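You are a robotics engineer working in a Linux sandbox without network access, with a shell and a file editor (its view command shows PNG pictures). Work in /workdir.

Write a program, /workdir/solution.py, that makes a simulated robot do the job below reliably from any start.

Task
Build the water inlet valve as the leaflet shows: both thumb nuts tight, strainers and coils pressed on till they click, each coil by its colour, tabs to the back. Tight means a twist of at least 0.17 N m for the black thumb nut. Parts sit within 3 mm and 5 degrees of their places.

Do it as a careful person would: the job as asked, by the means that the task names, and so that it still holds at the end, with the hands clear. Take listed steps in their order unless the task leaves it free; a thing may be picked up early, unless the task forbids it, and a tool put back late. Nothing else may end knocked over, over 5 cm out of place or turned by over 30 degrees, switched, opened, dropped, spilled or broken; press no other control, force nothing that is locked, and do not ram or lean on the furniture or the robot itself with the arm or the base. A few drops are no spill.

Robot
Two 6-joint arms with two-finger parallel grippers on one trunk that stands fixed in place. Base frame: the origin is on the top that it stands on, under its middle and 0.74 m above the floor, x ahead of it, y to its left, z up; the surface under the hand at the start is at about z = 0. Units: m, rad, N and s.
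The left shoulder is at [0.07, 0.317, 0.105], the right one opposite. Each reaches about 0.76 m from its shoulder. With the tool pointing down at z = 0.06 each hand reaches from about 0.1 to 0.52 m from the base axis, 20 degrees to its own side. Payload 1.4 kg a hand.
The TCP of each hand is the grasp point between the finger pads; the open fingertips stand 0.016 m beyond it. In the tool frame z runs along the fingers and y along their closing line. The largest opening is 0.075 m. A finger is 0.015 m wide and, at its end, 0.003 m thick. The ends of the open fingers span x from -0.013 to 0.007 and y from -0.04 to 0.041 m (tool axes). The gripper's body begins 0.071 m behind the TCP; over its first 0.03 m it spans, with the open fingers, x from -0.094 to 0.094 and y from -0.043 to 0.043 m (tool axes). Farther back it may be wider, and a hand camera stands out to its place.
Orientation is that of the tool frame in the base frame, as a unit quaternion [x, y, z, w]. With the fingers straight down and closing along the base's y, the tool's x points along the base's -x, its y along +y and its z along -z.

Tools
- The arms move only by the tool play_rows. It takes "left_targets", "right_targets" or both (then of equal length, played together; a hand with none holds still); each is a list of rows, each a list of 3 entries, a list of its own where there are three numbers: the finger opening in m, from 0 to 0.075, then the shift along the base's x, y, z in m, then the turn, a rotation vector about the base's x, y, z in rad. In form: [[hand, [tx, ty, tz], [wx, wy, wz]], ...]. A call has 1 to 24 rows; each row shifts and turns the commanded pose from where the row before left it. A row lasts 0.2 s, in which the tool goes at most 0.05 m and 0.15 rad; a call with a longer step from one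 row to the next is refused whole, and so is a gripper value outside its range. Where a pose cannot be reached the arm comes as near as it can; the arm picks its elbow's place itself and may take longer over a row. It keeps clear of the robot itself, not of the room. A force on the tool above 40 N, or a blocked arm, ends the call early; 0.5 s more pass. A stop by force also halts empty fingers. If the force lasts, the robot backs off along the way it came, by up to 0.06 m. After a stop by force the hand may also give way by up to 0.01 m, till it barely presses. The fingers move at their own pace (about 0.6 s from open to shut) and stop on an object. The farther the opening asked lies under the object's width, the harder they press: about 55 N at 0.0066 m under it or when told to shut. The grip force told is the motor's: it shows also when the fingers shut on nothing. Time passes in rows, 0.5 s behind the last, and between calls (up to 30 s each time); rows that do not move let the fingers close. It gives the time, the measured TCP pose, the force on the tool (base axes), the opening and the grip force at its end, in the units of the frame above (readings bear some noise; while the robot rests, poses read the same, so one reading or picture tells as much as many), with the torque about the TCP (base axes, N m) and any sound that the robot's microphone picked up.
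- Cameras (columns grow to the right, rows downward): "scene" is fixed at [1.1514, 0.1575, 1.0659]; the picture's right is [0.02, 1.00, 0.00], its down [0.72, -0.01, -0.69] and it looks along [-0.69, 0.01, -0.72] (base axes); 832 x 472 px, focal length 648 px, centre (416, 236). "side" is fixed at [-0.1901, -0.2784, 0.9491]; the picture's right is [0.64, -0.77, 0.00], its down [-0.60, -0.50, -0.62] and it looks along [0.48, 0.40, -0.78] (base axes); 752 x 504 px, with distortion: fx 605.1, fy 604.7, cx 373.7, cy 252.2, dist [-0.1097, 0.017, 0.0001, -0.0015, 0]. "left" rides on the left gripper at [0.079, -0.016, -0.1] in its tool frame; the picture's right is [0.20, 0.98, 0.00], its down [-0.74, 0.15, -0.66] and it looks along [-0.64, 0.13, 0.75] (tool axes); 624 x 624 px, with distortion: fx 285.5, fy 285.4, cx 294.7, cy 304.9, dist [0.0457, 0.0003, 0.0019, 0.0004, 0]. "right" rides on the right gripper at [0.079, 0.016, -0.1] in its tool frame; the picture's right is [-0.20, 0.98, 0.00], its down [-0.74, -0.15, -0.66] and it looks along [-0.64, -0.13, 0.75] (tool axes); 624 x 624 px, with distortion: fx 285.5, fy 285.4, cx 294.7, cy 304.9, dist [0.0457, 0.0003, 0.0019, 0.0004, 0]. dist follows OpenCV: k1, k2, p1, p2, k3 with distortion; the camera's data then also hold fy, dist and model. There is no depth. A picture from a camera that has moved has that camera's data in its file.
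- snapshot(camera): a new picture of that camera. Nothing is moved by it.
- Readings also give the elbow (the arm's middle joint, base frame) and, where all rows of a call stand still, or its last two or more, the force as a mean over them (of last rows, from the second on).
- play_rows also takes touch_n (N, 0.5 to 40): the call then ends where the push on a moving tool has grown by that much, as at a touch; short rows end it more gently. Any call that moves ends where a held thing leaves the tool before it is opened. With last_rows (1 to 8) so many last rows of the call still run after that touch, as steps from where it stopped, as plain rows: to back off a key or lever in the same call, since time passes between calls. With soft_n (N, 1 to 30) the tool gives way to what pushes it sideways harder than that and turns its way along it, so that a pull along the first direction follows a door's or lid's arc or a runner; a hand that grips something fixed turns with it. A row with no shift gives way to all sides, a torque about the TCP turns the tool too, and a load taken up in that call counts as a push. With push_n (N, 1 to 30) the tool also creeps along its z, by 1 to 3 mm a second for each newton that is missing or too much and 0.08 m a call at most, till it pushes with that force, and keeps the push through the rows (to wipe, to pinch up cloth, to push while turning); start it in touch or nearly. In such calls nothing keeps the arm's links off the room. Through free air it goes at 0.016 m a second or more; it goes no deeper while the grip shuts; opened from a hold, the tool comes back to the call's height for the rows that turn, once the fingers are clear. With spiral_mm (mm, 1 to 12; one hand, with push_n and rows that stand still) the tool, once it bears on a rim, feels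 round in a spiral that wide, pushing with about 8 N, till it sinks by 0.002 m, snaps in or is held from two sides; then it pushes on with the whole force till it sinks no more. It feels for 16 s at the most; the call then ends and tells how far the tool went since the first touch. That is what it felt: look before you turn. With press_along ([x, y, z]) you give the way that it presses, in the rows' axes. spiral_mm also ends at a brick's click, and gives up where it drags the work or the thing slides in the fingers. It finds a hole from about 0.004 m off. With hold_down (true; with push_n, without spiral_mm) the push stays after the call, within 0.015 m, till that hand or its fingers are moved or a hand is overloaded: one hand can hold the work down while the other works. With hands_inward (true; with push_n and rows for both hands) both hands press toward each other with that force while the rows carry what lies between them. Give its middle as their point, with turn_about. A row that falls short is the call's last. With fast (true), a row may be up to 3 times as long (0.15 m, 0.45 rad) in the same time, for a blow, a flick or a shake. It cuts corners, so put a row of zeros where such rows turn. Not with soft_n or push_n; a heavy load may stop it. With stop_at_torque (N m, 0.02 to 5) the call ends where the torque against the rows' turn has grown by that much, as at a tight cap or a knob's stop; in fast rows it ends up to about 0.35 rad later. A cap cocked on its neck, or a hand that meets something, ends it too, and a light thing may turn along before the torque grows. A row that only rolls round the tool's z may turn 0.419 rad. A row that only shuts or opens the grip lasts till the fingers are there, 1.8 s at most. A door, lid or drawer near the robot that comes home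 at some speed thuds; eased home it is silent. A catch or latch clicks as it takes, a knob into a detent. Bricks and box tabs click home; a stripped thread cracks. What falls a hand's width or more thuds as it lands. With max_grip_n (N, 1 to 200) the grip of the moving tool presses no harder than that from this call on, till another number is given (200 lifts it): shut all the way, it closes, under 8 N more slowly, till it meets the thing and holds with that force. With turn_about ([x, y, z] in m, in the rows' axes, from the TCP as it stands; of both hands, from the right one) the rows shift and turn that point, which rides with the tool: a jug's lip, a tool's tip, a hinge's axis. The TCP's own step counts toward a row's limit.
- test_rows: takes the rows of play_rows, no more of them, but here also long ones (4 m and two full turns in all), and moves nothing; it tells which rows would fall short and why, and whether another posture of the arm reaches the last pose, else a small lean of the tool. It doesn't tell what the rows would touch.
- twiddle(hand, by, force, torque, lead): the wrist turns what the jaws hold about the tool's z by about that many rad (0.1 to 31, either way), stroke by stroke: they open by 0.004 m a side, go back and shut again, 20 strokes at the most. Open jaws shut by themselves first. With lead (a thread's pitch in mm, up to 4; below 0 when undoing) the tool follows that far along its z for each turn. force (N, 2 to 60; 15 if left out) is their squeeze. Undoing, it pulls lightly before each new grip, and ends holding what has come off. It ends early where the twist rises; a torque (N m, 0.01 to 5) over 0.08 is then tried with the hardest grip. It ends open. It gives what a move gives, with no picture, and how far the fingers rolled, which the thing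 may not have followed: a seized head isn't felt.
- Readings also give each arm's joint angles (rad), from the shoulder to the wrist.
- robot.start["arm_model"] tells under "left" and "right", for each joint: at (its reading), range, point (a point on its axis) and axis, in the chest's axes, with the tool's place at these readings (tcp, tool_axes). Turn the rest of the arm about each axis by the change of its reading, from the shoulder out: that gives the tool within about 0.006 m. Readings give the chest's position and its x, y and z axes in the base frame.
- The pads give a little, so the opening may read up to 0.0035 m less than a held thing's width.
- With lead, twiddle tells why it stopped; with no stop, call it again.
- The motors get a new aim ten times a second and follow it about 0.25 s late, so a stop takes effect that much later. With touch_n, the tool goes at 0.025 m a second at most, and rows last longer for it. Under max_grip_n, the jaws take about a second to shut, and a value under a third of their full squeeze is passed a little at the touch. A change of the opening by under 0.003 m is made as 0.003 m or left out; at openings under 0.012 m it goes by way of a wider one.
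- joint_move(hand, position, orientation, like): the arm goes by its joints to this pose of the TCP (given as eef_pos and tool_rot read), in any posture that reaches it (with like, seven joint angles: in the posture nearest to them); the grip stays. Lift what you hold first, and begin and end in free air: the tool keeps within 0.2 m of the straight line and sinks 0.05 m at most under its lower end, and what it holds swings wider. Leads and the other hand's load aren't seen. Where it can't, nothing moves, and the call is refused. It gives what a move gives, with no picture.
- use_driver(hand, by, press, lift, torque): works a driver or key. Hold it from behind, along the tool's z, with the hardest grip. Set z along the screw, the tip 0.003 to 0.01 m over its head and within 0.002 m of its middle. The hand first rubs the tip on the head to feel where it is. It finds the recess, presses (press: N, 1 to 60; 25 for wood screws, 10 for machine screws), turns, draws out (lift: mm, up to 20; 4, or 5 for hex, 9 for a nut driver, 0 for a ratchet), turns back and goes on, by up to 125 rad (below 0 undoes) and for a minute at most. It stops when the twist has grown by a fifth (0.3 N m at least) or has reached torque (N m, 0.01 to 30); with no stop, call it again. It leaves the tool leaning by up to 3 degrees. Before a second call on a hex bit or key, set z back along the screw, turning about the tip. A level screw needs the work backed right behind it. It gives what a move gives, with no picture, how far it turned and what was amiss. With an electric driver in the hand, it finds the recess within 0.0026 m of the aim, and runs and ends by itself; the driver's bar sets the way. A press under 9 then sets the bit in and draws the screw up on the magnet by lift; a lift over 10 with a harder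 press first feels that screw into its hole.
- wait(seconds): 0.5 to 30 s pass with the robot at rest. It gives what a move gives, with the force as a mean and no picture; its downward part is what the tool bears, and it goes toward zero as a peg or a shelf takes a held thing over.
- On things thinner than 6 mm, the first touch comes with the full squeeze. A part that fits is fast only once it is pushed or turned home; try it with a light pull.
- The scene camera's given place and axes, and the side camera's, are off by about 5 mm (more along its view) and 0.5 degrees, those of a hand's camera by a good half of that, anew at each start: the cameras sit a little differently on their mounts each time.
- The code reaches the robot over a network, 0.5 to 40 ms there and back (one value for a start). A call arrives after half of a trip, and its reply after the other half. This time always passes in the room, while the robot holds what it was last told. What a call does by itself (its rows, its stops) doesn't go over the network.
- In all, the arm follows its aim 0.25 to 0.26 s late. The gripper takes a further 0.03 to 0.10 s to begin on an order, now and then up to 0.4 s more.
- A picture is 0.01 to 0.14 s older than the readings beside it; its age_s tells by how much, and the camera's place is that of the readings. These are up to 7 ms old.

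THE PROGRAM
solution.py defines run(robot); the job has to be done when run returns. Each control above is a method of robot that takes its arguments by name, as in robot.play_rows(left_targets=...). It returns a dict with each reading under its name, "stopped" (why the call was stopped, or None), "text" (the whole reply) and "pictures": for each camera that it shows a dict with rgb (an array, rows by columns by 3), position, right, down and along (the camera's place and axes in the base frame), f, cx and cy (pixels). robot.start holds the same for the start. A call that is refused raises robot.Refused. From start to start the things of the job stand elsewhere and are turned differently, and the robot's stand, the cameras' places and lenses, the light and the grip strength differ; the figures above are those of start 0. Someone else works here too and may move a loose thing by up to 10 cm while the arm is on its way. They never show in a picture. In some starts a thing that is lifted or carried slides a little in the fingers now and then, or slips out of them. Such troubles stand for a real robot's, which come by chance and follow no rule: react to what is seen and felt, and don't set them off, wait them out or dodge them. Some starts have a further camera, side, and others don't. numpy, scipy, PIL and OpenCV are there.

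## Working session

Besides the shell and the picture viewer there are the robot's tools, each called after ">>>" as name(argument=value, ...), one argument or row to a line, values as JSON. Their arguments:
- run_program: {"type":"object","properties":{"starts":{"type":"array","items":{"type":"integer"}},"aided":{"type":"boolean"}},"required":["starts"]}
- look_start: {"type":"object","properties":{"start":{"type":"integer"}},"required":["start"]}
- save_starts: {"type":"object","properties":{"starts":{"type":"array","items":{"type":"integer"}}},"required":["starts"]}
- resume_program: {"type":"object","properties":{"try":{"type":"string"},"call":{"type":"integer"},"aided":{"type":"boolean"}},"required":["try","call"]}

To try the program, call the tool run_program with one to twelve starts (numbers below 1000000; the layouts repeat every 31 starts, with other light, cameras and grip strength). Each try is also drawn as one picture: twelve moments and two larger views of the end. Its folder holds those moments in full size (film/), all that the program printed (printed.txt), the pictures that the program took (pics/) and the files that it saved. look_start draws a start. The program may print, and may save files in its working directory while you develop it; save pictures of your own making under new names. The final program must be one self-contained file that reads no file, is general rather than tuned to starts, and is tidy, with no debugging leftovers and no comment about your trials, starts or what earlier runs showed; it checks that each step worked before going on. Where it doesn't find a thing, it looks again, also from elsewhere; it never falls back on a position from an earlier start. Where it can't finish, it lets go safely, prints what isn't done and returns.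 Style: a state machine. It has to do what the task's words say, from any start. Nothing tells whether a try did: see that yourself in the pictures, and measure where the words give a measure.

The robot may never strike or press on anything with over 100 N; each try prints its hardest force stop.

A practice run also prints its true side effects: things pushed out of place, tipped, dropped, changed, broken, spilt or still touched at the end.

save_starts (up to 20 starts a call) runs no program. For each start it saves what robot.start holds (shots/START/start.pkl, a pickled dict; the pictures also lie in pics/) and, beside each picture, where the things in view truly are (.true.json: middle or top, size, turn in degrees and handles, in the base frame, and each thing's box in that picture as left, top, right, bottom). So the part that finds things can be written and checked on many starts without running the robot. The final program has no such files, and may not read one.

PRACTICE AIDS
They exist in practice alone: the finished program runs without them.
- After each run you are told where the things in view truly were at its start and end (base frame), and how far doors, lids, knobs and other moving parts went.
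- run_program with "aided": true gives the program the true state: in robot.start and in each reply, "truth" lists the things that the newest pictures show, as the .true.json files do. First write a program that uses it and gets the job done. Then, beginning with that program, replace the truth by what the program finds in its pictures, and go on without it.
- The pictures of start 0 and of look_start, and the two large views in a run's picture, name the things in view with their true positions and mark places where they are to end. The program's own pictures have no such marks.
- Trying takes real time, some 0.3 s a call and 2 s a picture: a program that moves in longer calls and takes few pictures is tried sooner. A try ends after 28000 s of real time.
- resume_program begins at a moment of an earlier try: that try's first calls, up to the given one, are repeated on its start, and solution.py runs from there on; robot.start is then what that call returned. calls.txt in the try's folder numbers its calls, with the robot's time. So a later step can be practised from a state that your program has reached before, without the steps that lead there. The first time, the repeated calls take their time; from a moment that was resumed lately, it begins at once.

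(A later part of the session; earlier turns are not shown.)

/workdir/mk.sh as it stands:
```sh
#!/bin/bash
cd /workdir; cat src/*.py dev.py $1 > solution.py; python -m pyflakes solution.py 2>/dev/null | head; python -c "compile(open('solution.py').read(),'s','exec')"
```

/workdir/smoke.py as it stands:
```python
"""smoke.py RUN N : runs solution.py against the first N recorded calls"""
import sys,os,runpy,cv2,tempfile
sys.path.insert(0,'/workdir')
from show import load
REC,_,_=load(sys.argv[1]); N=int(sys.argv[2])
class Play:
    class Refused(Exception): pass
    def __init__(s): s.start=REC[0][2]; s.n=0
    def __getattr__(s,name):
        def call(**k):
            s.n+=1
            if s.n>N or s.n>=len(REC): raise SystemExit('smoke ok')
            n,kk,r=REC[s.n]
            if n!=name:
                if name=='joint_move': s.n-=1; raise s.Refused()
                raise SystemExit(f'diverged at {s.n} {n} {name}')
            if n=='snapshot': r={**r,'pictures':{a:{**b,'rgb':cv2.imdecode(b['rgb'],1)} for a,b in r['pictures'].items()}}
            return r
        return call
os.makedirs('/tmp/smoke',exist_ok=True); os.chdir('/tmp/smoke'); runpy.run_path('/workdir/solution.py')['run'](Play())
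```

```bash
cd /workdir && cat x12.py; echo ------; cat e7.py; echo -----; tail -30 runs/037_start2/log.txt | cut -c1-220; tail -22 runs/037_start33/log.txt | cut -c1-220; grep -A40 "===== red coil" runs/041_start374/log.txt | grep -v settle | cut -c1-200 | head -50
```

```text
def experiment(R):
    j=Job(R); b=j.bench; s=j.wake
    while s!=j.choose: s=s()
    part=[p for p in b.parts if p.kind is RED][0]; arm=b.builder
    def tell(*w):
        b.picture(arm); T=arm.pose()
        log(' @',*w,'pic',NPIC[0],'tcp',T[:3,3]*1e3,'z-axis',T[:2,2],'gap',arm.gap,'F',arm.force,'M',arm.torque,[(t['name'][:3],round(t['centre'][2]*1e3),t['tilt'],t['yaw']) for t in R.truth if 'coil' in t['name']])
    def grab(heading,lean):
        g=Grasp(arm,RED,heading-yaw_of(part.pose),lean); log(' @ grab',heading,lean,j.planner.can_take(g,part.upright))
        h=Hand(b,g); h.approach(part); h.take(part); tell('taken'); return h
    def claw():
        heading=next(x*DEG for x in (25,30,20,35,40,45) if j.planner.can_take(Grasp(arm,RED,x*DEG-yaw_of(part.pose),-.95),part.upright) or x==45)
        h=grab(heading,-.76); T0=arm.pose(); spur=apply(T0,[-.085,0,-.05]); ax=T0[:3,1]
        at=lambda k:shifted(pose(rot(ax*.05*k),spur)@shifted(T0,-spur),-UP*2*MM*k)
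        for k in range(1,10):
            ok=arm.play([arm.joints_for(at(k),arm.q)]*3); tell('claw',k,ok)
            if not ok or not h.holding(): break
        arm.line(T0,.3); return h
    def rock():
        h=grab(22*DEG,0); T0=arm.pose(); foot=h.foot()[:3,3]
        arm.rise(12*MM); tell('up'); R.wait(seconds=30); tell('waited')
        for a in (.15,-.15,.3,-.3,.45,-.45):
            ok=arm.line(pose(rot([a,0,0]),foot+UP*2*MM)@shifted(T0,-foot),.5,still=2); tell('rock',a,ok)
            if not h.holding(): break
        arm.line(T0,.3); return h
    for f in (claw,rock)[::1 if R.start['pictures']['scene']['position'][0]*1e4%2<1 else -1]:
        try:
            h=f(); arm.rise(20*MM); tell('test'); arm.rise(-20*MM); h.let_go()
        except Exception: log(traceback.format_exc()); arm.grip(.05); arm.rise(.04)
------
from ed import sub
sub('src/c_vision.py',
'''        self.hidden = np.zeros(self.rgb.shape[:2], np.uint8)
''','''        self.hidden = np.zeros(self.rgb.shape[:2], np.uint8)

    @property
    def tint(self):
        """The picture's colour cast, as it shows on the grey gripper at its foot."""
        rows, columns = self.hidden.shape
        grey = self.rgb[-rows // 5:-rows // 25, columns // 3:-columns // 3].mean((0, 1)) + 1
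        return grey / grey.mean()
''')
sub('src/e_search.py',
'''    return np.median(view.sample(pixels[None])[0][shown], 0) + 1 if shown.any() else np.full(3, np.nan)''',
'''    return np.median(view.sample(pixels[None])[0][shown], 0) / view.tint + 1 if shown.any() else np.full(3, np.nan)''',
'''def is_grey(rgb):
    return np.ptp(rgb) < 0.25 * rgb.max()


def is_green(rgb):
    return rgb[1] > rgb[0] + 25 and rgb[1] > rgb[2] + 12
''','''def is_green(rgb):
    return rgb[1] > 1.09 * max(rgb[0], rgb[2])


def is_grey(rgb):
    return np.ptp(rgb) < 0.31 * rgb.max() and not is_green(rgb)
''',
'''RED if red > blue + 35 else BLUE if blue > red + 45 else''','''RED if red > 1.38 * blue else BLUE if blue > 1.42 * red else''',
'''        right = is_grey(colour(13, 7.5)) and colour(13, 7.5).mean() < 0.8 * colour(0, 23).mean()''',
'''        right = is_grey(colour(13, 10.3)) and colour(13, 7.5).mean() < 0.92 * colour(0, 23).mean()''')
-----
   settle True calls=2 from [ 0.57 -1.1  -2.33] [-0.52 -0.48 -0.05] to [-0.23 -0.27  0.67] [ 0.04  0.27 -0.13]
 TAKEN gap 0.0312 held [ 0.75 -0.25 29.43] tilt 1.3
 @ taken pic 32 tcp [ 158.9  -401.15   36.5 ] z-axis [ 0. -0.] gap 0.0312 F [0.  1.6 1.7] M [-0.62 -0.26  0.22] [('red', 20, 1, 150.0), ('whi', 19, 0, -108.0), ('blu', 19, 0, -90.0), ('coi', 8, 0, -90.0)]
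 @ up pic 33 tcp [ 158.44 -400.87   43.6 ] z-axis [0. 0.] gap 0.0308 F [-0.6  0.8 -4.8] M [-0.16  0.03 -0.02] [('red', 27, 2, 150.0), ('whi', 23, 1, -108.0), ('blu', 24, 1, -90.0), ('coi', 11, 1, -90.0)]
 @ waited pic 34 tcp [ 158.44 -400.87   43.6 ] z-axis [0. 0.] gap 0.0308 F [-0.6  0.8 -4.8] M [-0.16  0.03 -0.02] [('red', 27, 2, 150.0), ('whi', 23, 1, -108.0), ('blu', 23, 1, -90.0), ('coi', 11, 1, -90.0)]
 @ rock 0.15 True pic 35 tcp [ 163.73 -419.52   38.99] z-axis [0.01 0.07] gap 0.0312 F [-0.3  0.9 -0.3] M [-0.63 -0.18 -0.05] [('red', 22, 1, 151.0), ('whi', 19, 1, -107.0), ('blu', 22, 1, -89.0), ('coi', 10, 1, -89.0)]
 @ rock -0.15 True pic 36 tcp [ 156.62 -387.31   36.93] z-axis [ 0.   -0.09] gap 0.0315 F [ 0.7 -0.6  1.7] M [0.4  0.32 0.1 ] [('red', 21, 1, 150.0), ('whi', 19, 0, -108.0), ('blu', 19, 0, -90.0), ('coi', 8, 0, -90.0)]
 @ rock 0.3 True pic 37 tcp [ 165.17 -427.83   38.93] z-axis [0.02 0.2 ] gap 0.0323 F [0.1 0.8 3.6] M [-0.54 -0.12 -0.25] [('red', 20, 0, 155.0), ('whi', 19, 0, -103.0), ('blu', 19, 0, -85.0), ('coi', 8, 0, -85.0)]
 @ rock -0.3 True pic 38 tcp [ 155.29 -386.79   38.51] z-axis [-0.01 -0.25] gap 0.0327 F [1.1 0.4 6.8] M [0.37 0.31 0.17] [('red', 21, 1, 157.0), ('whi', 19, 0, -101.0), ('blu', 19, 0, -83.0), ('coi', 8, 0, -83.0)]
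 @ rock 0.45 True pic 39 tcp [ 164.49 -428.66   41.48] z-axis [0.01 0.37] gap 0.0331 F [ 2.  -2.4  8.6] M [-0.52 -0.07 -0.23] [('red', 20, 0, 158.0), ('whi', 19, 0, -100.0), ('blu', 19, 0, -82.0), ('coi', 8, 0, -82.0)]
   [151 t=264.2] play_rows {} None ["right hand out of reach, approached as far as the arm can: row 15 (row 15: the arm would meet the robot's body; short by 0.002 m and 0.07 rad)"]
 @ rock -0.45 False pic 40 tcp [ 154.78 -392.17   41.59] z-axis [-0.1  -0.32] gap 0.0319 F [ 5.9 -3.   9.3] M [0.86 0.47 0.09] [('red', 21, 1, 159.0), ('whi', 19, 0, -99.0), ('blu', 19, 0, -81.0), ('coi', 8, 0, -81.0)]
 @ test pic 41 tcp [ 146.64 -399.65   46.07] z-axis [-0.02 -0.06] gap 0.03 F [-3.5  0.9 -7.1] M [0.1  0.18 0.15] [('red', 25, 2, 155.0), ('whi', 22, 1, -103.0), ('blu', 22, 1, -85.0), ('coi', 10, 1, -85.0)]
 @ grab 0.4363323129985824 -0.76 True
   fit#42 red coil q=0.88 n=152 at [ 142.05 -400.77    8.22] tilt 2.0 moved [-2.44  0.28  1.24] [-0.71 -0.09  4.26]
   fit#42 red coil q=0.88 n=152 at [ 142.05 -400.77    8.22] tilt 2.0 moved [-2.44  0.28  1.24] [-0.71 -0.09  4.26]
   fit#43 red coil q=0.90 n=138 at [ 142.4  -401.2     7.22] tilt 2.7 moved [-0.11 -0.6  -0.99] [-0.77 -0.18 -0.4 ]
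   settle True calls=1 from [ 3.43 -0.85 -5.06] [-0.35 -0.52  0.46] to [ 0.91 -0.09  0.02] [-0.15 -0.15  0.32]
 TAKEN gap 0.0312 held [-14.52  -0.81  26.42] tilt 2.9
 @ taken pic 44 tcp [ 148.75 -396.87   36.66] z-axis [-0.61 -0.33] gap 0.0312 F [0.  0.6 0.8] M [-0.03 -0.15  0.18] [('red', 20, 2, 153.0), ('whi', 19, 0, -105.0), ('blu', 19, 0, -87.0), ('coi', 8, 0, -87.0)]
 @ claw 1 True pic 45 tcp [ 149.2  -396.85   36.52] z-axis [-0.62 -0.34] gap 0.0312 F [-5.1  0.2  0.8] M [ 0.   -0.33  0.31] [('red', 20, 2, 153.0), ('whi', 19, 0, -105.0), ('blu', 19, 0, -87.0), ('coi', 8, 0, -87.0)]
 @ claw 2 True pic 46 tcp [ 153.44 -395.98   36.59] z-axis [-0.64 -0.34] gap 0.0312 F [-7.  -3.1  4.3] M [ 0.63 -1.14  0.21] [('red', 20, 2, 152.0), ('whi', 19, 0, -106.0), ('blu', 19, 0, -88.0), ('coi', 8, 0, -88.0)]
 @ claw 3 True pic 47 tcp [ 160.42 -393.78   36.82] z-axis [-0.64 -0.35] gap 0.0312 F [-7.8 -3.1  8.3] M [ 1.42 -2.63  0.37] [('red', 20, 2, 152.0), ('whi', 19, 0, -106.0), ('blu', 19, 0, -88.0), ('coi', 8, 0, -88.0)]
 @ claw 4 True pic 48 tcp [ 168.43 -390.39   37.09] z-axis [-0.65 -0.34] gap 0.0312 F [-7.2 -2.6 12.6] M [ 2.1  -3.8   0.56] [('red', 20, 2, 151.0), ('whi', 19, 0, -107.0), ('blu', 19, 0, -89.0), ('coi', 8, 0, -89.0)]
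 @ claw 5 True pic 49 tcp [ 174.35 -387.66   37.56] z-axis [-0.66 -0.34] gap 0.0312 F [-6.  -2.3 17.5] M [ 2.47 -4.5   0.42] [('red', 21, 1, 151.0), ('whi', 19, 0, -107.0), ('blu', 19, 0, -89.0), ('coi', 8, 0, -89.0)]
 @ claw 6 True pic 50 tcp [ 175.36 -385.22   41.05] z-axis [-0.69 -0.34] gap 0.0312 F [-3.2 -1.7 17.2] M [ 2.61 -4.5   0.18] [('red', 21, 1, 151.0), ('whi', 19, 0, -107.0), ('blu', 19, 0, -89.0), ('coi', 8, 0, -89.0)]
   [184 t=297.2] play_rows {} stopped in row 3 (right hand): the held thing left the tool; the commanded pose is now the measured one ['stopped in row 3 (right hand): the held thing left the tool; the commanded pose is n
 @ claw 7 False pic 51 tcp [ 163.08 -390.84   63.65] z-axis [-0.79 -0.42] gap 0.0 F [-0.3  0.1  1.2] M [ 0.11 -0.44  0.03] [('red', 21, 1, 151.0), ('whi', 19, 0, -107.0), ('blu', 19, 0, -89.0), ('coi', 8, 0, -89.0)]
 @ test pic 52 tcp [ 147.54 -398.05   67.08] z-axis [-0.62 -0.35] gap 0.0 F [ 1.4 -0.1 -0.6] M [-0.02 -0.06 -0.01] [('red', 21, 1, 151.0), ('whi', 19, 0, -107.0), ('blu', 19, 0, -89.0), ('coi', 8, 0, -89.0)]
calls 193 pictures 52 t 310.1 cpu 17.886288098 wall 365.56607151031494 MB 397
 @ test pic 42 tcp [ 175.16 -390.67   64.77] z-axis [-0.82 -0.38] gap 0.0 F [ 4.8 -0.8 -0.8] M [ 0.15 -0.24 -0.11] [('red', 21, 1, 148.0), ('whi', 19, 0, -109.0), ('blu', 19, 0, -92.0), ('coi', 8, 0, -92.0)]
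   [160 t=226.2] play_rows {} None ['right hand out of reach, approached as far as the arm can: row 1 (row 1: joint 4 at its end (1 is at the shoulder); short by 0.004 m and 0.105 rad)']
   [164 t=228.7] play_rows {} None ['right hand out of reach, approached as far as the arm can: row 1 (row 1: joint 4 at its end (1 is at the shoulder); short by 0.002 m and 0.122 rad)']
 @ grab 0.3839724354387525 0 False
   [167 t=229.6] play_rows {} None ['right hand out of reach, approached as far as the arm can: row 1 (row 1: joint 4 at its end (1 is at the shoulder); short by 0.002 m and 0.14 rad)']
Traceback (most recent call last):
  File "solution.py", line 2508, in experiment
    h=f(); arm.rise(20*MM); tell('test'); arm.rise(-20*MM); h.let_go()
  File "solution.py", line 2500, in rock
    h=grab(22*DEG,0); T0=arm.pose(); foot=h.foot()[:3,3]
  File "solution.py", line 2490, in grab
    h=Hand(b,g); h.approach(part); h.take(part); tell('taken'); return h
                 ~~~~~~~~~~^^^^^^
  File "solution.py", line 1765, in approach
    self.bench.travel(arm, arm.reaching(shifted(self.grasp_pose(part), rise)))
    ~~~~~~~~~~~~~~~~~^^^^^^^^^^^^^^^^^^^^^^^^^^^^^^^^^^^^^^^^^^^^^^^^^^^^^^^^^
  File "solution.py", line 1277, in travel
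    raise Setback(f"the {arm.side} arm was stopped on its way")
<run_path>.Setback: the right arm was stopped on its way

   [169 t=231.6] play_rows {} None ['right hand out of reach, approached as far as the arm can: row 1 (row 1: joint 4 at its end (1 is at the shoulder); short by 0.002 m and 0.14 rad)']
calls 169 pictures 42 t 231.6 cpu 18.228243568 wall 215.2748875617981 MB 408
===== red coil at -46 mm call 1055 t 1601.5 wall 2661 right part [ 159.85 -400.8     6.82] heading 90 lean 0 cost 0.80 place None
   fit#137 red coil q=0.84 n=145 at [ 159.6  -401.34    7.55] tilt 1.8 moved [ 0.17 -0.05  0.73] [-0.94 -0.22  0.44]
   fit#137 red coil q=0.84 n=145 at [ 159.6  -401.34    7.55] tilt 1.8 moved [ 0.17 -0.05  0.73] [-0.94 -0.22  0.44]
   fit#138 red coil q=0.87 n=139 at [ 158.99 -401.84    7.24] tilt 2.0 moved [ 0.13 -0.35 -0.31] [-0.16 -0.05  0.29]
 TAKEN gap 0.0314 held [-0.8   0.69 29.38] tilt 2.1
 HELD 139 [-1.36  0.38 29.8 ] by [-0.56 -0.31  0.42] [ 1.19 -1.11  0.48]
 LOWER short -0.1 F [ 1.3 -2.1  2.6]
===== red coil at -46 mm call 1081 t 1629.7 wall 2692 right part [ 158.99 -401.84    7.24] heading -90 lean 0 cost 3.79 place None
   fit#140 red coil q=0.89 n=159 at [ 159.63 -405.99    7.41] tilt 2.1 moved [-0.22 -0.26  0.17] [-0.12  0.35 -0.24]
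   fit#140 red coil q=0.89 n=159 at [ 159.63 -405.99    7.41] tilt 2.1 moved [-0.22 -0.26  0.17] [-0.12  0.35 -0.24]
   fit#141 red coil q=0.89 n=158 at [ 160.33 -405.47    7.46] tilt 2.1 moved [-0.36 -0.01  0.05] [-0.    0.1   0.52]
 TAKEN gap 0.0312 held [ 0.98 -0.29 30.26] tilt 2.2
 HELD 142 [ 1.84 -0.03 30.58] by [0.86 0.26 0.33] [-0.75  1.7   0.26]
 LOWER short -0.1 F [1.  3.1 1.3]
calls 1099 pictures 142 t 1662.0 cpu 72.252396548 wall 2722.54820728302 MB 401
```

```bash
cd /workdir && ./mk.sh; python smoke.py 028_start52 130; cp -r src ds/src_051; awk 'length>120{print FILENAME": "FNR}' src/*.py
```

```text
smoke ok
```

>>> run_program(
  starts=[428,429,430,431,432,433,434,435,437,438,439,440],
  aided=true,
)

```text
start 428: the program ran to its end; ended at 1653 s after 1147 calls; force stops 0; side effects: none; picture: runs/051_start428/film.png
truly, at the start (base frame, m): valve body middle [0.324, 0.231, 0.033], turned -3.0 degrees; diaphragm middle [0.128, 0.411, 0.007], turned 5.0 degrees; guide tube middle [0.326, 0.53, 0.027], turned -90.0 degrees; diaphragm middle [0.262, 0.526, 0.011], turned 175.0 degrees; guide tube middle [0.326, 0.46, 0.027], turned -90.0 degrees; diaphragm middle [0.256, 0.39, 0.011], turned -90.0 degrees; guide tube middle [0.326, 0.39, 0.027], turned -90.0 degrees; clamp plate middle [0.354, -0.1, 0.018], turned -90.0 degrees; black thumb nut middle [0.421, -0.04, 0.011], turned -90.0 degrees; strainer middle [0.396, 0.475, 0.013], turned -90.0 degrees; black thumb nut middle [0.421, -0.12, 0.011], turned -90.0 degrees; strainer middle [0.396, 0.405, 0.013], turned -90.0 degrees; red coil middle [0.272, -0.092, 0.019], turned -141.0 degrees; white coil middle [0.261, -0.19, 0.019], turned 24.0 degrees; blue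 coil middle [0.26, -0.028, 0.019], turned -90.0 degrees; coil tray middle [0.334, -0.1, 0.008], turned -90.0 degrees
truly, at the end (base frame, m): valve body middle [0.324, 0.231, 0.033], turned -3.0 degrees; diaphragm middle [0.279, 0.248, 0.04], turned -162.0 degrees; guide tube middle [0.371, 0.242, 0.06], turned 132.0 degrees; diaphragm middle [0.371, 0.242, 0.04], turned 38.0 degrees; guide tube middle [0.325, 0.245, 0.06], turned 148.0 degrees; diaphragm middle [0.325, 0.245, 0.04], turned 130.0 degrees; guide tube middle [0.279, 0.248, 0.06], turned 163.0 degrees; clamp plate middle [0.325, 0.245, 0.053], turned -3.0 degrees; black thumb nut middle [0.237, 0.25, 0.061], turned 95.0 degrees; strainer middle [0.345, 0.201, 0.034], turned 88.0 degrees; black thumb nut middle [0.413, 0.24, 0.061], turned 152.0 degrees; strainer middle [0.299, 0.204, 0.034], turned 102.0 degrees; red coil middle [0.279, 0.251, 0.07], turned -3.0 degrees; white coil middle [0.325, 0.249, 0.07], turned -3.0 degrees; blue coil middle [0.371, 0.246, 0.07], turned -3.0 degrees; seal tray middle [0.334, 0.46, 0.007], turned -90.0 degrees
Setback: the diaphragm is no longer where it was.
The valve is built.

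start 429: the program ran to its end; ended at 968 s after 1186 calls; force stops 0; side effects: none; picture: runs/051_start429/film.png
truly, at the start (base frame, m): valve body middle [0.237, -0.044, 0.033], turned -159.0 degrees; diaphragm middle [0.129, 0.366, 0.007], turned -78.0 degrees; guide tube middle [0.276, 0.28, 0.027], turned -90.0 degrees; diaphragm middle [0.134, 0.204, 0.007], turned -117.0 degrees; guide tube middle [0.276, 0.21, 0.027], turned -90.0 degrees; diaphragm middle [0.206, 0.14, 0.011], turned -90.0 degrees; guide tube middle [0.276, 0.14, 0.027], turned -90.0 degrees; clamp plate middle [0.304, -0.35, 0.018], turned -90.0 degrees; black thumb nut middle [0.371, -0.29, 0.011], turned -90.0 degrees; strainer middle [0.346, 0.225, 0.013], turned -90.0 degrees; black thumb nut middle [0.371, -0.37, 0.011], turned -90.0 degrees; strainer middle [0.346, 0.155, 0.013], turned -90.0 degrees; red coil middle [0.22, -0.344, 0.019], turned 40.0 degrees; white coil middle [0.173, -0.407, 0.019], turned 90.0 degrees; blue coil middle [0.21, -0.278, 0.019], turned -90.0 degrees; coil tray middle [0.284, -0.35, 0.008], turned -90.0 degrees
truly, at the end (base frame, m): valve body middle [0.237, -0.044, 0.033], turned -159.0 degrees; diaphragm middle [0.199, -0.073, 0.04], turned 109.0 degrees; guide tube middle [0.199, -0.074, 0.06], turned -114.0 degrees; diaphragm middle [0.242, -0.057, 0.04], turned -141.0 degrees; guide tube middle [0.242, -0.057, 0.06], turned -99.0 degrees; diaphragm middle [0.285, -0.041, 0.04], turned -159.0 degrees; guide tube middle [0.285, -0.041, 0.06], turned -99.0 degrees; clamp plate middle [0.304, -0.35, 0.018], turned -90.0 degrees; black thumb nut middle [0.371, -0.29, 0.011], turned -90.0 degrees; strainer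 middle [0.346, 0.225, 0.013], turned -90.0 degrees; black thumb nut middle [0.371, -0.37, 0.011], turned -90.0 degrees; strainer middle [0.346, 0.155, 0.013], turned -90.0 degrees; red coil middle [0.22, -0.344, 0.019], turned 40.0 degrees; white coil middle [0.173, -0.407, 0.019], turned 90.0 degrees; blue coil middle [0.21, -0.278, 0.019], turned -90.0 degrees; coil tray middle [0.284, -0.35, 0.008], turned -90.0 degrees
Setback: the left arm was stopped on its way.
Setback: the clamp plate is no longer where it was.
Setback: the clamp plate is no longer where it was.
Setback: the clamp plate is no longer where it was.
Setback: the clamp plate is no longer where it was.
Setback: the clamp plate is no longer where it was.
Setback: the clamp plate is no longer where it was.
Not done: clamp plate at +0 mm, thumb nut at -88 mm, thumb nut at +88 mm, strainer at -23 mm, strainer at +23 mm, red coil at -46 mm, white coil at +0 mm, blue coil at +46 mm.

start 430: the program ran to its end; ended at 1980 s after 1344 calls; force stops 0; side effects: none; picture: runs/051_start430/film.png
truly, at the start (base frame, m): valve body middle [0.29, -0.14, 0.033], turned -152.0 degrees; diaphragm middle [0.241, 0.324, 0.007], turned 21.0 degrees; guide tube middle [0.264, 0.152, 0.027], turned 0.0 degrees; diaphragm middle [0.185, 0.153, 0.007], turned -131.0 degrees; guide tube middle [0.334, 0.152, 0.027], turned 0.0 degrees; diaphragm middle [0.404, 0.082, 0.011], turned 0.0 degrees; guide tube middle [0.404, 0.152, 0.027], turned 0.0 degrees; clamp plate middle [0.354, -0.4, 0.018], turned -90.0 degrees; black thumb nut middle [0.421, -0.34, 0.011], turned -90.0 degrees; strainer middle [0.319, 0.222, 0.013], turned 0.0 degrees; black thumb nut middle [0.421, -0.42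, 0.011], turned -90.0 degrees; strainer middle [0.389, 0.222, 0.013], turned 0.0 degrees; red coil middle [0.222, -0.384, 0.019], turned 9.0 degrees; white coil middle [0.274, -0.484, 0.019], turned -34.0 degrees; blue coil middle [0.26, -0.328, 0.019], turned -90.0 degrees; coil tray middle [0.334, -0.4, 0.008], turned -90.0 degrees
truly, at the end (base frame, m): valve body middle [0.29, -0.14, 0.033], turned -152.0 degrees; diaphragm middle [0.297, -0.152, 0.04], turned -102.0 degrees; diaphragm middle [0.256, -0.173, 0.04], turned 162.0 degrees; clamp plate middle [0.296, -0.152, 0.053], turned 29.0 degrees; black thumb nut middle [0.374, -0.11, 0.061], turned 93.0 degrees; strainer middle [0.296, -0.103, 0.034], turned 12.0 degrees; black thumb nut middle [0.219, -0.194, 0.061], turned 95.0 degrees; strainer middle [0.256, -0.125, 0.034], turned 43.0 degrees; red coil middle [0.339, -0.133, 0.07], turned -151.0 degrees; white coil middle [0.298, -0.155, 0.07], turned -152.0 degrees; blue coil middle [0.258, -0.177, 0.07], turned -152.0 degrees; coil tray middle [0.334, -0.4, 0.008], turned -90.0 degrees; seal tray middle [0.334, 0.16, 0.007], turned 0.0 degrees; valve leaflet middle [0.594, -0.121, 0.133], turned -88.0 degrees
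Setback: the guide tube is no longer where it was.
The valve is built.

start 431: the program ran to its end; ended at 1739 s after 1164 calls; force stops 0; side effects: none; picture: runs/051_start431/film.png
truly, at the start (base frame, m): valve body middle [0.288, 0.21, 0.033], turned 176.0 degrees; diaphragm middle [0.141, 0.449, 0.007], turned 119.0 degrees; guide tube middle [0.326, 0.53, 0.027], turned -90.0 degrees; diaphragm middle [0.176, 0.627, 0.007], turned -169.0 degrees; guide tube middle [0.326, 0.46, 0.027], turned -90.0 degrees; diaphragm middle [0.256, 0.39, 0.011], turned -90.0 degrees; guide tube middle [0.326, 0.39, 0.027], turned -90.0 degrees; clamp plate middle [0.354, -0.1, 0.018], turned -90.0 degrees; black thumb nut middle [0.421, -0.04, 0.011], turned -90.0 degrees; strainer middle [0.396, 0.475, 0.013], turned -90.0 degrees; black thumb nut middle [0.421, -0.12, 0.011], turned -90.0 degrees; strainer middle [0.396, 0.405, 0.013], turned -90.0 degrees; red coil middle [0.26, -0.1, 0.019], turned -90.0 degrees; white coil middle [0.251, -0.163, 0.019], turned 95.0 degrees; blue coil middle [0.26, -0.028, 0.019], turned -90.0 degrees; valve leaflet middle [0.592, 0.205, 0.133], turned -91.0 degrees
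truly, at the end (base frame, m): valve body middle [0.287, 0.209, 0.033], turned 176.0 degrees; diaphragm middle [0.332, 0.192, 0.04], turned -50.0 degrees; guide tube middle [0.24, 0.198, 0.06], turned 131.0 degrees; diaphragm middle [0.241, 0.198, 0.04], turned 67.0 degrees; guide tube middle [0.287, 0.195, 0.06], turned 147.0 degrees; diaphragm middle [0.286, 0.195, 0.04], turned 145.0 degrees; guide tube middle [0.332, 0.192, 0.06], turned 161.0 degrees; clamp plate middle [0.286, 0.194, 0.053], turned -4.0 degrees; black thumb nut middle [0.374, 0.189, 0.061], turned 75.0 degrees; strainer middle [0.266, 0.239, 0.034], turned -95.0 degrees; black thumb nut middle [0.198, 0.2, 0.061], turned -56.0 degrees; strainer middle [0.312, 0.236, 0.034], turned -94.0 degrees; red coil middle [0.332, 0.188, 0.07], turned 177.0 degrees; white coil middle [0.286, 0.191, 0.07], turned 178.0 degrees; blue coil middle [0.24, 0.194, 0.07], turned 177.0 degrees; seal tray middle [0.334, 0.46, 0.007], turned -90.0 degrees
Setback: the diaphragm has swung in the fingers.
Setback: the diaphragm has swung in the fingers.
The valve is built.

start 432: the program ran to its end; ended at 1834 s after 1300 calls; force stops 0; side effects: none; picture: runs/051_start432/film.png
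truly, at the start (base frame, m): valve body middle [0.331, 0.211, 0.033], turned -8.0 degrees; diaphragm middle [0.254, 0.468, 0.011], turned -46.0 degrees; guide tube middle [0.326, 0.53, 0.027], turned -90.0 degrees; diaphragm middle [0.08, 0.472, 0.007], turned -30.0 degrees; guide tube middle [0.326, 0.46, 0.027], turned -90.0 degrees; diaphragm middle [0.256, 0.39, 0.011], turned -90.0 degrees; guide tube middle [0.326, 0.39, 0.027], turned -90.0 degrees; clamp plate middle [0.354, -0.1, 0.018], turned -90.0 degrees; black thumb nut middle [0.421, -0.04, 0.011], turned -90.0 degrees; strainer middle [0.396, 0.475, 0.013], turned -90.0 degrees; black thumb nut middle [0.421, -0.12, 0.011], turned -90.0 degrees; strainer middle [0.396, 0.405, 0.013], turned -90.0 degrees; red coil middle [0.267, -0.1, 0.019], turned -10.0 degrees; white coil middle [0.262, -0.185, 0.019], turned 116.0 degrees; blue coil middle [0.26, -0.028, 0.019], turned -90.0 degrees; seal tray middle [0.334, 0.46, 0.007], turned -90.0 degrees
truly, at the end (base frame, m): valve body middle [0.331, 0.211, 0.033], turned -8.0 degrees; diaphragm middle [0.378, 0.218, 0.04], turned 172.0 degrees; guide tube middle [0.379, 0.218, 0.06], turned 126.0 degrees; diaphragm middle [0.288, 0.232, 0.04], turned 121.0 degrees; guide tube middle [0.333, 0.225, 0.06], turned 142.0 degrees; diaphragm middle [0.333, 0.225, 0.04], turned 157.0 degrees; guide tube middle [0.288, 0.232, 0.06], turned 157.0 degrees; clamp plate middle [0.333, 0.224, 0.053], turned -9.0 degrees; black thumb nut middle [0.246, 0.238, 0.061], turned -97.0 degrees; strainer middle [0.35, 0.179, 0.034], turned 83.0 degrees; black thumb nut middle [0.42, 0.212, 0.061], turned 157.0 degrees; strainer middle [0.304, 0.186, 0.034], turned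 82.0 degrees; red coil middle [0.288, 0.235, 0.07], turned -8.0 degrees; white coil middle [0.334, 0.228, 0.07], turned -8.0 degrees; blue coil middle [0.379, 0.222, 0.07], turned -8.0 degrees; seal tray middle [0.334, 0.46, 0.007], turned -90.0 degrees
Setback: the diaphragm is no longer where it was.
The valve is built.

start 433: the program ran to its end; ended at 1620 s after 1088 calls; force stops 0; side effects: none; picture: runs/051_start433/film.png
truly, at the start (base frame, m): valve body middle [0.275, 0.199, 0.033], turned -164.0 degrees; diaphragm middle [0.16, 0.619, 0.007], turned 64.0 degrees; guide tube middle [0.326, 0.53, 0.027], turned -90.0 degrees; diaphragm middle [0.105, 0.517, 0.007], turned -49.0 degrees; guide tube middle [0.326, 0.46, 0.027], turned -90.0 degrees; diaphragm middle [0.256, 0.39, 0.011], turned -90.0 degrees; guide tube middle [0.326, 0.39, 0.027], turned -90.0 degrees; clamp plate middle [0.354, -0.1, 0.018], turned -90.0 degrees; black thumb nut middle [0.421, -0.04, 0.011], turned -90.0 degrees; strainer middle [0.396, 0.475, 0.013], turned -90.0 degrees; black thumb nut middle [0.421, -0.12, 0.011], turned -90.0 degrees; strainer middle [0.396, 0.405, 0.013], turned -90.0 degrees; red coil middle [0.227, -0.109, 0.019], turned -6.0 degrees; white coil middle [0.224, -0.176, 0.019], turned 71.0 degrees; blue coil middle [0.26, -0.028, 0.019], turned -90.0 degrees; seal tray middle [0.334, 0.46, 0.007], turned -90.0 degrees
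truly, at the end (base frame, m): valve body middle [0.275, 0.199, 0.033], turned -164.0 degrees; diaphragm middle [0.236, 0.173, 0.04], turned -85.0 degrees; guide tube middle [0.235, 0.173, 0.06], turned 151.0 degrees; diaphragm middle [0.324, 0.199, 0.04], turned 168.0 degrees; guide tube middle [0.28, 0.186, 0.06], turned 168.0 degrees; diaphragm middle [0.279, 0.186, 0.04], turned 92.0 degrees; guide tube middle [0.323, 0.199, 0.06], turned -177.0 degrees; clamp plate middle [0.28, 0.187, 0.053], turned 16.0 degrees; black thumb nut middle [0.364, 0.21, 0.061], turned 97.0 degrees; strainer middle [0.245, 0.22, 0.034], turned -89.0 degrees; black thumb nut middle [0.195, 0.161, 0.061], turned -38.0 degrees; strainer middle [0.289, 0.233, 0.034], turned -89.0 degrees; red coil middle [0.324, 0.195, 0.07], turned -163.0 degrees; white coil middle [0.28, 0.182, 0.07], turned -163.0 degrees; blue coil middle [0.236, 0.169, 0.07], turned -163.0 degrees; seal tray middle [0.334, 0.46, 0.007], turned -90.0 degrees
Setback: the diaphragm is no longer where it was.
The valve is built.

start 434: the program ran to its end; ended at 1621 s after 1089 calls; force stops 0; side effects: none; picture: runs/051_start434/film.png
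truly, at the start (base frame, m): valve body middle [0.334, 0.183, 0.033], turned -162.0 degrees; diaphragm middle [0.167, 0.442, 0.007], turned 27.0 degrees; guide tube middle [0.326, 0.53, 0.027], turned -90.0 degrees; diaphragm middle [0.164, 0.538, 0.007], turned -103.0 degrees; guide tube middle [0.326, 0.46, 0.027], turned -90.0 degrees; diaphragm middle [0.256, 0.39, 0.011], turned -90.0 degrees; guide tube middle [0.326, 0.39, 0.027], turned -90.0 degrees; clamp plate middle [0.349, -0.1, 0.018], turned -89.0 degrees; black thumb nut middle [0.414, -0.039, 0.011], turned -89.0 degrees; strainer middle [0.396, 0.475, 0.013], turned -90.0 degrees; black thumb nut middle [0.416, -0.119, 0.011], turned -89.0 degrees; strainer middle [0.396, 0.405, 0.013], turned -90.0 degrees; red coil middle [0.254, -0.103, 0.019], turned -89.0 degrees; white coil middle [0.262, -0.185, 0.019], turned -142.0 degrees; blue coil middle [0.253, -0.031, 0.019], turned -89.0 degrees; seal tray middle [0.334, 0.46, 0.007], turned -90.0 degrees
truly, at the end (base frame, m): valve body middle [0.333, 0.183, 0.033], turned -162.0 degrees; guide tube middle [0.294, 0.156, 0.06], turned 154.0 degrees; guide tube middle [0.338, 0.169, 0.06], turned 164.0 degrees; diaphragm middle [0.337, 0.17, 0.04], turned 169.0 degrees; guide tube middle [0.381, 0.184, 0.06], turned -175.0 degrees; clamp plate middle [0.337, 0.169, 0.053], turned 18.0 degrees; black thumb nut middle [0.421, 0.197, 0.061], turned 101.0 degrees; strainer middle [0.303, 0.203, 0.034], turned -101.0 degrees; black thumb nut middle [0.254, 0.142, 0.061], turned -37.0 degrees; strainer middle [0.346, 0.218, 0.034], turned -86.0 degrees; red coil middle [0.383, 0.181, 0.07], turned -162.0 degrees; white coil middle [0.339, 0.166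, 0.07], turned -161.0 degrees; blue coil middle [0.295, 0.152, 0.07], turned -162.0 degrees; seal tray middle [0.334, 0.46, 0.007], turned -90.0 degrees; coil tray middle [0.329, -0.101, 0.008], turned -89.0 degrees; valve leaflet middle [0.58, 0.18, 0.133], turned -90.0 degrees
Setback: the guide tube is no longer where it was.
The valve is built.

start 435: the program ran to its end; ended at 1628 s after 1069 calls; force stops 0; side effects: none; picture: runs/051_start435/film.png
truly, at the start (base frame, m): valve body middle [0.25, 0.189, 0.033], turned -158.0 degrees; diaphragm middle [0.108, 0.482, 0.007], turned -140.0 degrees; guide tube middle [0.326, 0.53, 0.027], turned -90.0 degrees; diaphragm middle [0.233, 0.564, 0.011], turned 136.0 degrees; guide tube middle [0.326, 0.46, 0.027], turned -90.0 degrees; diaphragm middle [0.256, 0.39, 0.011], turned -90.0 degrees; guide tube middle [0.326, 0.39, 0.027], turned -90.0 degrees; clamp plate middle [0.354, -0.1, 0.018], turned -90.0 degrees; black thumb nut middle [0.421, -0.04, 0.011], turned -90.0 degrees; strainer middle [0.396, 0.475, 0.013], turned -90.0 degrees; black thumb nut middle [0.421, -0.12, 0.011], turned -90.0 degrees; strainer middle [0.396, 0.405, 0.013], turned -90.0 degrees; red coil middle [0.26, -0.1, 0.019], turned -90.0 degrees; white coil middle [0.259, -0.209, 0.019], turned 111.0 degrees; blue coil middle [0.26, -0.028, 0.019], turned -90.0 degrees; valve leaflet middle [0.587, 0.201, 0.133], turned -91.0 degrees
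truly, at the end (base frame, m): valve body middle [0.249, 0.189, 0.033], turned -158.0 degrees; diaphragm middle [0.254, 0.176, 0.04], turned 60.0 degrees; guide tube middle [0.211, 0.159, 0.06], turned 157.0 degrees; diaphragm middle [0.212, 0.16, 0.04], turned -21.0 degrees; guide tube middle [0.254, 0.176, 0.06], turned 172.0 degrees; diaphragm middle [0.297, 0.193, 0.04], turned 172.0 degrees; guide tube middle [0.297, 0.194, 0.06], turned -172.0 degrees; clamp plate middle [0.254, 0.177, 0.053], turned 22.0 degrees; black thumb nut middle [0.336, 0.209, 0.061], turned 102.0 degrees; strainer middle [0.217, 0.207, 0.034], turned -98.0 degrees; black thumb nut middle [0.173, 0.143, 0.061], turned -121.0 degrees; strainer middle [0.26, 0.225, 0.034], turned -98.0 degrees; red coil middle [0.299, 0.19, 0.07], turned -157.0 degrees; white coil middle [0.256, 0.173, 0.07], turned -157.0 degrees; blue coil middle [0.213, 0.156, 0.07], turned -157.0 degrees; seal tray middle [0.334, 0.46, 0.007], turned -90.0 degrees
Setback: the diaphragm is no longer where it was.
The valve is built.

start 437: the program ran to its end; ended at 1678 s after 1135 calls; force stops 0; side effects: none; picture: runs/051_start437/film.png
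truly, at the start (base frame, m): valve body middle [0.323, 0.203, 0.033], turned -145.0 degrees; diaphragm middle [0.249, 0.568, 0.011], turned -16.0 degrees; guide tube middle [0.326, 0.53, 0.027], turned -90.0 degrees; diaphragm middle [0.105, 0.505, 0.007], turned 49.0 degrees; guide tube middle [0.326, 0.46, 0.027], turned -90.0 degrees; diaphragm middle [0.256, 0.39, 0.011], turned -90.0 degrees; guide tube middle [0.326, 0.39, 0.027], turned -90.0 degrees; clamp plate middle [0.354, -0.1, 0.018], turned -90.0 degrees; black thumb nut middle [0.421, -0.04, 0.011], turned -90.0 degrees; strainer middle [0.396, 0.475, 0.013], turned -90.0 degrees; black thumb nut middle [0.421, -0.12, 0.011], turned -90.0 degrees; strainer middle [0.396, 0.405, 0.013], turned -90.0 degrees; red coil middle [0.218, -0.11, 0.02], turned 106.0 degrees; white coil middle [0.269, -0.178, 0.019], turned 135.0 degrees; blue coil middle [0.259, -0.028, 0.019], turned -90.0 degrees; seal tray middle [0.334, 0.46, 0.007], turned -90.0 degrees
truly, at the end (base frame, m): valve body middle [0.323, 0.203, 0.033], turned -144.0 degrees; diaphragm middle [0.293, 0.164, 0.04], turned -158.0 degrees; guide tube middle [0.293, 0.165, 0.06], turned 171.0 degrees; diaphragm middle [0.331, 0.192, 0.04], turned -93.0 degrees; guide tube middle [0.33, 0.192, 0.06], turned -173.0 degrees; diaphragm middle [0.368, 0.218, 0.04], turned -173.0 degrees; guide tube middle [0.368, 0.219, 0.06], turned -158.0 degrees; clamp plate middle [0.33, 0.192, 0.053], turned 36.0 degrees; black thumb nut middle [0.402, 0.243, 0.061], turned -64.0 degrees; strainer middle [0.287, 0.213, 0.034], turned -144.0 degrees; black thumb nut middle [0.259, 0.14, 0.061], turned -17.0 degrees; strainer middle [0.324, 0.24, 0.034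], turned -69.0 degrees; red coil middle [0.37, 0.216, 0.07], turned -144.0 degrees; white coil middle [0.333, 0.189, 0.07], turned -145.0 degrees; blue coil middle [0.296, 0.162, 0.07], turned -144.0 degrees; seal tray middle [0.334, 0.46, 0.007], turned -90.0 degrees
The valve is built.

start 438: the program ran to its end; ended at 1596 s after 1069 calls; force stops 0; side effects: none; picture: runs/051_start438/film.png
truly, at the start (base frame, m): valve body middle [0.271, 0.192, 0.033], turned 5.0 degrees; diaphragm middle [0.137, 0.639, 0.007], turned 152.0 degrees; guide tube middle [0.326, 0.53, 0.027], turned -90.0 degrees; diaphragm middle [0.238, 0.548, 0.011], turned -157.0 degrees; guide tube middle [0.326, 0.46, 0.027], turned -90.0 degrees; diaphragm middle [0.256, 0.39, 0.011], turned -90.0 degrees; guide tube middle [0.326, 0.39, 0.027], turned -90.0 degrees; clamp plate middle [0.354, -0.1, 0.018], turned -90.0 degrees; black thumb nut middle [0.421, -0.04, 0.011], turned -90.0 degrees; strainer middle [0.396, 0.475, 0.013], turned -90.0 degrees; black thumb nut middle [0.421, -0.12, 0.011], turned -90.0 degrees; strainer middle [0.396, 0.405, 0.013], turned -90.0 degrees; red coil middle [0.228, -0.091, 0.019], turned -60.0 degrees; white coil middle [0.247, -0.151, 0.019], turned 116.0 degrees; blue coil middle [0.26, -0.028, 0.019], turned -90.0 degrees; seal tray middle [0.334, 0.46, 0.007], turned -90.0 degrees
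truly, at the end (base frame, m): valve body middle [0.271, 0.193, 0.033], turned 5.0 degrees; diaphragm middle [0.315, 0.211, 0.04], turned -9.0 degrees; guide tube middle [0.315, 0.211, 0.06], turned 140.0 degrees; diaphragm middle [0.269, 0.207, 0.04], turned 58.0 degrees; guide tube middle [0.269, 0.206, 0.06], turned 141.0 degrees; diaphragm middle [0.223, 0.202, 0.04], turned 156.0 degrees; guide tube middle [0.224, 0.202, 0.06], turned 172.0 degrees; clamp plate middle [0.269, 0.206, 0.053], turned 5.0 degrees; black thumb nut middle [0.182, 0.199, 0.061], turned 97.0 degrees; strainer middle [0.296, 0.166, 0.034], turned 96.0 degrees; black thumb nut middle [0.357, 0.215, 0.061], turned -66.0 degrees; strainer middle [0.25, 0.162, 0.034], turned 97.0 degrees; red coil middle [0.223, 0.206, 0.07], turned 5.0 degrees; white coil middle [0.269, 0.21, 0.07], turned 5.0 degrees; blue coil middle [0.315, 0.215, 0.07], turned 6.0 degrees; seal tray middle [0.334, 0.46, 0.007], turned -90.0 degrees
Setback: the guide tube is no longer where it was.
The valve is built.

start 439: the program ran to its end; ended at 1729 s after 1159 calls; force stops 0; side effects: none; picture: runs/051_start439/film.png
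truly, at the start (base frame, m): valve body middle [0.253, 0.169, 0.033], turned -21.0 degrees; diaphragm middle [0.145, 0.628, 0.007], turned 139.0 degrees; guide tube middle [0.326, 0.53, 0.027], turned -90.0 degrees; diaphragm middle [0.257, 0.551, 0.011], turned 29.0 degrees; guide tube middle [0.326, 0.46, 0.027], turned -90.0 degrees; diaphragm middle [0.256, 0.39, 0.011], turned -90.0 degrees; guide tube middle [0.326, 0.39, 0.027], turned -90.0 degrees; clamp plate middle [0.354, -0.1, 0.018], turned -90.0 degrees; black thumb nut middle [0.421, -0.04, 0.011], turned -90.0 degrees; strainer middle [0.396, 0.475, 0.013], turned -90.0 degrees; black thumb nut middle [0.421, -0.12, 0.011], turned -90.0 degrees; strainer middle [0.396, 0.405, 0.013], turned -90.0 degrees; red coil middle [0.251, -0.084, 0.019], turned 123.0 degrees; white coil middle [0.217, -0.183, 0.02], turned 147.0 degrees; blue coil middle [0.259, -0.028, 0.019], turned -90.0 degrees; valve leaflet middle [0.592, 0.195, 0.133], turned -90.0 degrees
truly, at the end (base frame, m): valve body middle [0.253, 0.169, 0.033], turned -21.0 degrees; diaphragm middle [0.301, 0.165, 0.04], turned -47.0 degrees; guide tube middle [0.3, 0.165, 0.06], turned 114.0 degrees; diaphragm middle [0.258, 0.181, 0.04], turned -142.0 degrees; guide tube middle [0.258, 0.182, 0.06], turned 129.0 degrees; diaphragm middle [0.215, 0.198, 0.04], turned 129.0 degrees; guide tube middle [0.215, 0.199, 0.06], turned 144.0 degrees; clamp plate middle [0.257, 0.183, 0.053], turned -21.0 degrees; black thumb nut middle [0.176, 0.214, 0.061], turned 56.0 degrees; strainer middle [0.264, 0.133, 0.034], turned 70.0 degrees; black thumb nut middle [0.34, 0.15, 0.061], turned -59.0 degrees; strainer middle [0.221, 0.15, 0.034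], turned 133.0 degrees; red coil middle [0.216, 0.202, 0.07], turned -21.0 degrees; white coil middle [0.259, 0.185, 0.07], turned -21.0 degrees; blue coil middle [0.302, 0.168, 0.07], turned -20.0 degrees; seal tray middle [0.334, 0.46, 0.007], turned -90.0 degrees
Setback: the strainer is no longer where it was.
The valve is built.

start 440: the program ran to its end; ended at 1671 s after 1139 calls; force stops 0; side effects: none; picture: runs/051_start440/film.png
truly, at the start (base frame, m): valve body middle [0.303, 0.199, 0.033], turned -7.0 degrees; diaphragm middle [0.092, 0.518, 0.007], turned -26.0 degrees; guide tube middle [0.326, 0.53, 0.027], turned -90.0 degrees; diaphragm middle [0.108, 0.436, 0.007], turned 134.0 degrees; guide tube middle [0.326, 0.46, 0.027], turned -90.0 degrees; diaphragm middle [0.256, 0.39, 0.011], turned -90.0 degrees; guide tube middle [0.326, 0.39, 0.027], turned -90.0 degrees; clamp plate middle [0.354, -0.1, 0.018], turned -90.0 degrees; black thumb nut middle [0.421, -0.04, 0.011], turned -90.0 degrees; strainer middle [0.396, 0.475, 0.013], turned -90.0 degrees; black thumb nut middle [0.421, -0.12, 0.011], turned -90.0 degrees; strainer middle [0.396, 0.405, 0.013], turned -90.0 degrees; red coil middle [0.233, -0.113, 0.019], turned -20.0 degrees; white coil middle [0.221, -0.206, 0.019], turned 139.0 degrees; blue coil middle [0.26, -0.028, 0.019], turned -90.0 degrees; seal tray middle [0.334, 0.46, 0.007], turned -90.0 degrees
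truly, at the end (base frame, m): valve body middle [0.303, 0.2, 0.033], turned -7.0 degrees; diaphragm middle [0.35, 0.208, 0.04], turned 164.0 degrees; guide tube middle [0.351, 0.209, 0.06], turned 129.0 degrees; guide tube middle [0.305, 0.214, 0.06], turned 146.0 degrees; diaphragm middle [0.305, 0.213, 0.04], turned 143.0 degrees; guide tube middle [0.258, 0.219, 0.06], turned 160.0 degrees; clamp plate middle [0.304, 0.213, 0.053], turned -7.0 degrees; black thumb nut middle [0.217, 0.224, 0.061], turned 86.0 degrees; strainer middle [0.323, 0.168, 0.034], turned 99.0 degrees; black thumb nut middle [0.392, 0.203, 0.061], turned -46.0 degrees; strainer middle [0.277, 0.174, 0.034], turned 84.0 degrees; red coil middle [0.259, 0.222, 0.07], turned -7.0 degrees; white coil middle [0.305, 0.217, 0.07], turned -6.0 degrees; blue coil middle [0.351, 0.212, 0.07], turned -5.0 degrees; seal tray middle [0.334, 0.46, 0.007], turned -90.0 degrees; coil tray middle [0.334, -0.1, 0.008], turned -90.0 degrees
The valve is built.
```

```bash
cd /workdir; grep -A60 -m1 "===== clamp" runs/051_start429/log.txt | grep -v settle | cut -c1-190 | head -48; grep PARTS runs/051_start429/log.txt | grep -o "('clamp[^)]*)"
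```

```text
===== clamp plate at +0 mm call 1052 t 815.6 wall 966 left part [291.76 622.74  18.25] heading 0 lean 0 cost 0.13 place (array([ 90., 116.]), -75)
   [1053 t=818.1] joint_move {'hand': 'left', 'position': [0.2840262173043956, 0.45897387390541505, 0.1490894721358372], 'orientation': [-0.2847123648939656, 0.9562383711361943, 0.0374308912
   [1054 t=822.1] play_rows {} None ['stops so far: 1']
   fit#102 clamp plate q=0.27 n=204 at [309.09 613.99  20.36] tilt 0.7 moved [-0.66  1.02  2.11] [-0.24  0.18 -0.4 ]
   fit#102 clamp plate q=0.30 n=163 at [266.3  614.2   23.16] tilt 0.7 moved [-1.98 -0.18  2.3 ] [-0.17 -0.09 -0.09]
SETBACK in pick: the clamp plate is no longer where it was [call 1055 pic 102] 
   [1056 t=822.9] play_rows {} None ['stops so far: 1']
   [1057 t=823.6] play_rows {} None ['stops so far: 1']
   [1058 t=824.3] joint_move {'hand': 'left', 'position': [0.2758884143655452, 0.6180011290710061, 0.06424839106220037], 'orientation': [0.00983939377698149, 0.9997244815511926, 0.0205230062
   [1059 t=826.6] play_rows {} None ['stops so far: 1']
   [1062 t=827.5] joint_move {'hand': 'left', 'position': [0.2773032130859703, 0.6174570037893599, 0.08680482030212328], 'orientation': [0.011812978065354576, 0.9997318845974007, 0.018592125
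   [1063 t=832.8] play_rows {} None ['stops so far: 1']
   [1064 t=833.5] play_rows {} None ['stops so far: 1']
   [1066 t=834.3] joint_move {'hand': 'left', 'position': [0.26946648047160754, 0.5606790262021415, 0.18026705392774964], 'orientation': [-0.6796389215872012, 0.7237152267181715, 0.086807580
   [1067 t=839.6] play_rows {} None ['stops so far: 1']
   [1068 t=841.1] play_rows {} None ['stops so far: 1']
SURVEYED 104 2
PARTS [('strainer', [356.0, 232.0, 2.0], 0), ('strainer', [356.0, 163.0, 2.0], 0), ('clamp plate', [342.0, 608.0, 47.0], 0)]
FALLEN [] TRUE [('clamp plate', 0, [0.304, -0.35, 0.018])]
   [1070 t=844.4] joint_move {'hand': 'left', 'position': [0.24472851870876638, 0.3678034738173753, 0.1512061542623198], 'orientation': [0.47295032954954846, 0.8790394419750012, 0.0456805873
   [1071 t=848.7] play_rows {} None ['stops so far: 1']
===== clamp plate at +0 mm call 1081 t 848.7 wall 996 left part [342.5  607.83  47.24] heading 0 lean 0 cost 0.27 place (array([ 350., -124.]), -165)
   [1082 t=852.9] joint_move {'hand': 'left', 'position': [0.2833010912061692, 0.45840384484582586, 0.15038934865679757], 'orientation': [-0.28012650117050164, 0.9575458989319745, 0.03684163
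   [1083 t=856.9] play_rows {} None ['stops so far: 1']
   fit#105 clamp plate q=0.39 n=182 at [335.87 612.67  44.99] tilt 1.4 moved [ 1.42  0.26 -2.25] [ 0.52 -0.12  0.42]
   fit#105 clamp plate q=0.42 n=173 at [331.45 612.85  40.32] tilt 0.9 moved [ 2.22  0.32 -4.69] [ 0.49 -0.01  0.01]
SETBACK in pick: the clamp plate is no longer where it was [call 1084 pic 105] 
   [1085 t=857.7] play_rows {} None ['stops so far: 1']
   [1086 t=858.4] play_rows {} None ['stops so far: 1']
   [1087 t=859.1] joint_move {'hand': 'left', 'position': [0.32933299371763186, 0.6060425887195945, 0.09422710613988824], 'orientation': [0.013871462932456998, 0.9995170508998522, 0.02759599
   [1088 t=861.4] play_rows {} None ['stops so far: 1']
   [1091 t=862.2] joint_move {'hand': 'left', 'position': [0.3297090510352637, 0.6053164761094545, 0.12170732259926986], 'orientation': [0.014893047094730643, 0.9994544895796066, 0.029069691
   [1092 t=866.0] play_rows {} None ['stops so far: 1']
   [1094 t=866.7] joint_move {'hand': 'left', 'position': [0.21261671624554168, 0.5051774306940602, 0.18171529847821388], 'orientation': [0.20112626009057713, 0.9788866939098139, 0.033824625
   [1095 t=870.9] play_rows {} None ['stops so far: 1']
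SURVEYED 107 2
PARTS [('clamp plate', [308.0, 606.0, 52.0], 0)]
FALLEN [] TRUE [('clamp plate', 0, [0.304, -0.35, 0.018])]
   [1097 t=874.8] joint_move {'hand': 'left', 'position': [0.32009365333351086, 0.5086016584757941, 0.1828889965403838], 'orientation': [-0.3111928536135713, 0.9428762675734813, 0.0539492725
   [1098 t=876.9] play_rows {} None ['stops so far: 1']
===== clamp plate at +0 mm call 1108 t 876.9 wall 1022 left part [307.74 605.85  51.94] heading 0 lean 0 cost 0.13 place (array([ 350., -124.]), -165)
   [1109 t=880.9] joint_move {'hand': 'left', 'position': [0.28525414023706064, 0.45851548678486104, 0.14978395523944446], 'orientation': [-0.28185904975860765, 0.9571921849590753, 0.0339845
   [1110 t=884.8] play_rows {} None ['stops so far: 1']
   fit#108 clamp plate q=0.23 n=188 at [305.93 597.33  51.04] tilt 0.4 moved [ 0.63 -1.25 -0.9 ] [ 0.02 -0.81 -0.24]
   fit#108 clamp plate q=0.35 n=166 at [383.91 590.52  49.08] tilt 0.4 moved [ 0.07 -0.47 -2.25] [ 0.02  0.   -1.86]
SETBACK in pick: the clamp plate is no longer where it was [call 1111 pic 108] 
   [1112 t=885.6] play_rows {} None ['stops so far: 1']
   [1113 t=886.3] play_rows {} None ['stops so far: 1']
('clamp plate', [292.0, 623.0, 18.0], 0)
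('clamp plate', [342.0, 608.0, 47.0], 0)
('clamp plate', [308.0, 606.0, 52.0], 0)
('clamp plate', [341.0, 606.0, 51.0], 0)
('clamp plate', [433.0, 606.0, 51.0], 0)
('clamp plate', [377.0, 617.0, 35.0], 0)
```

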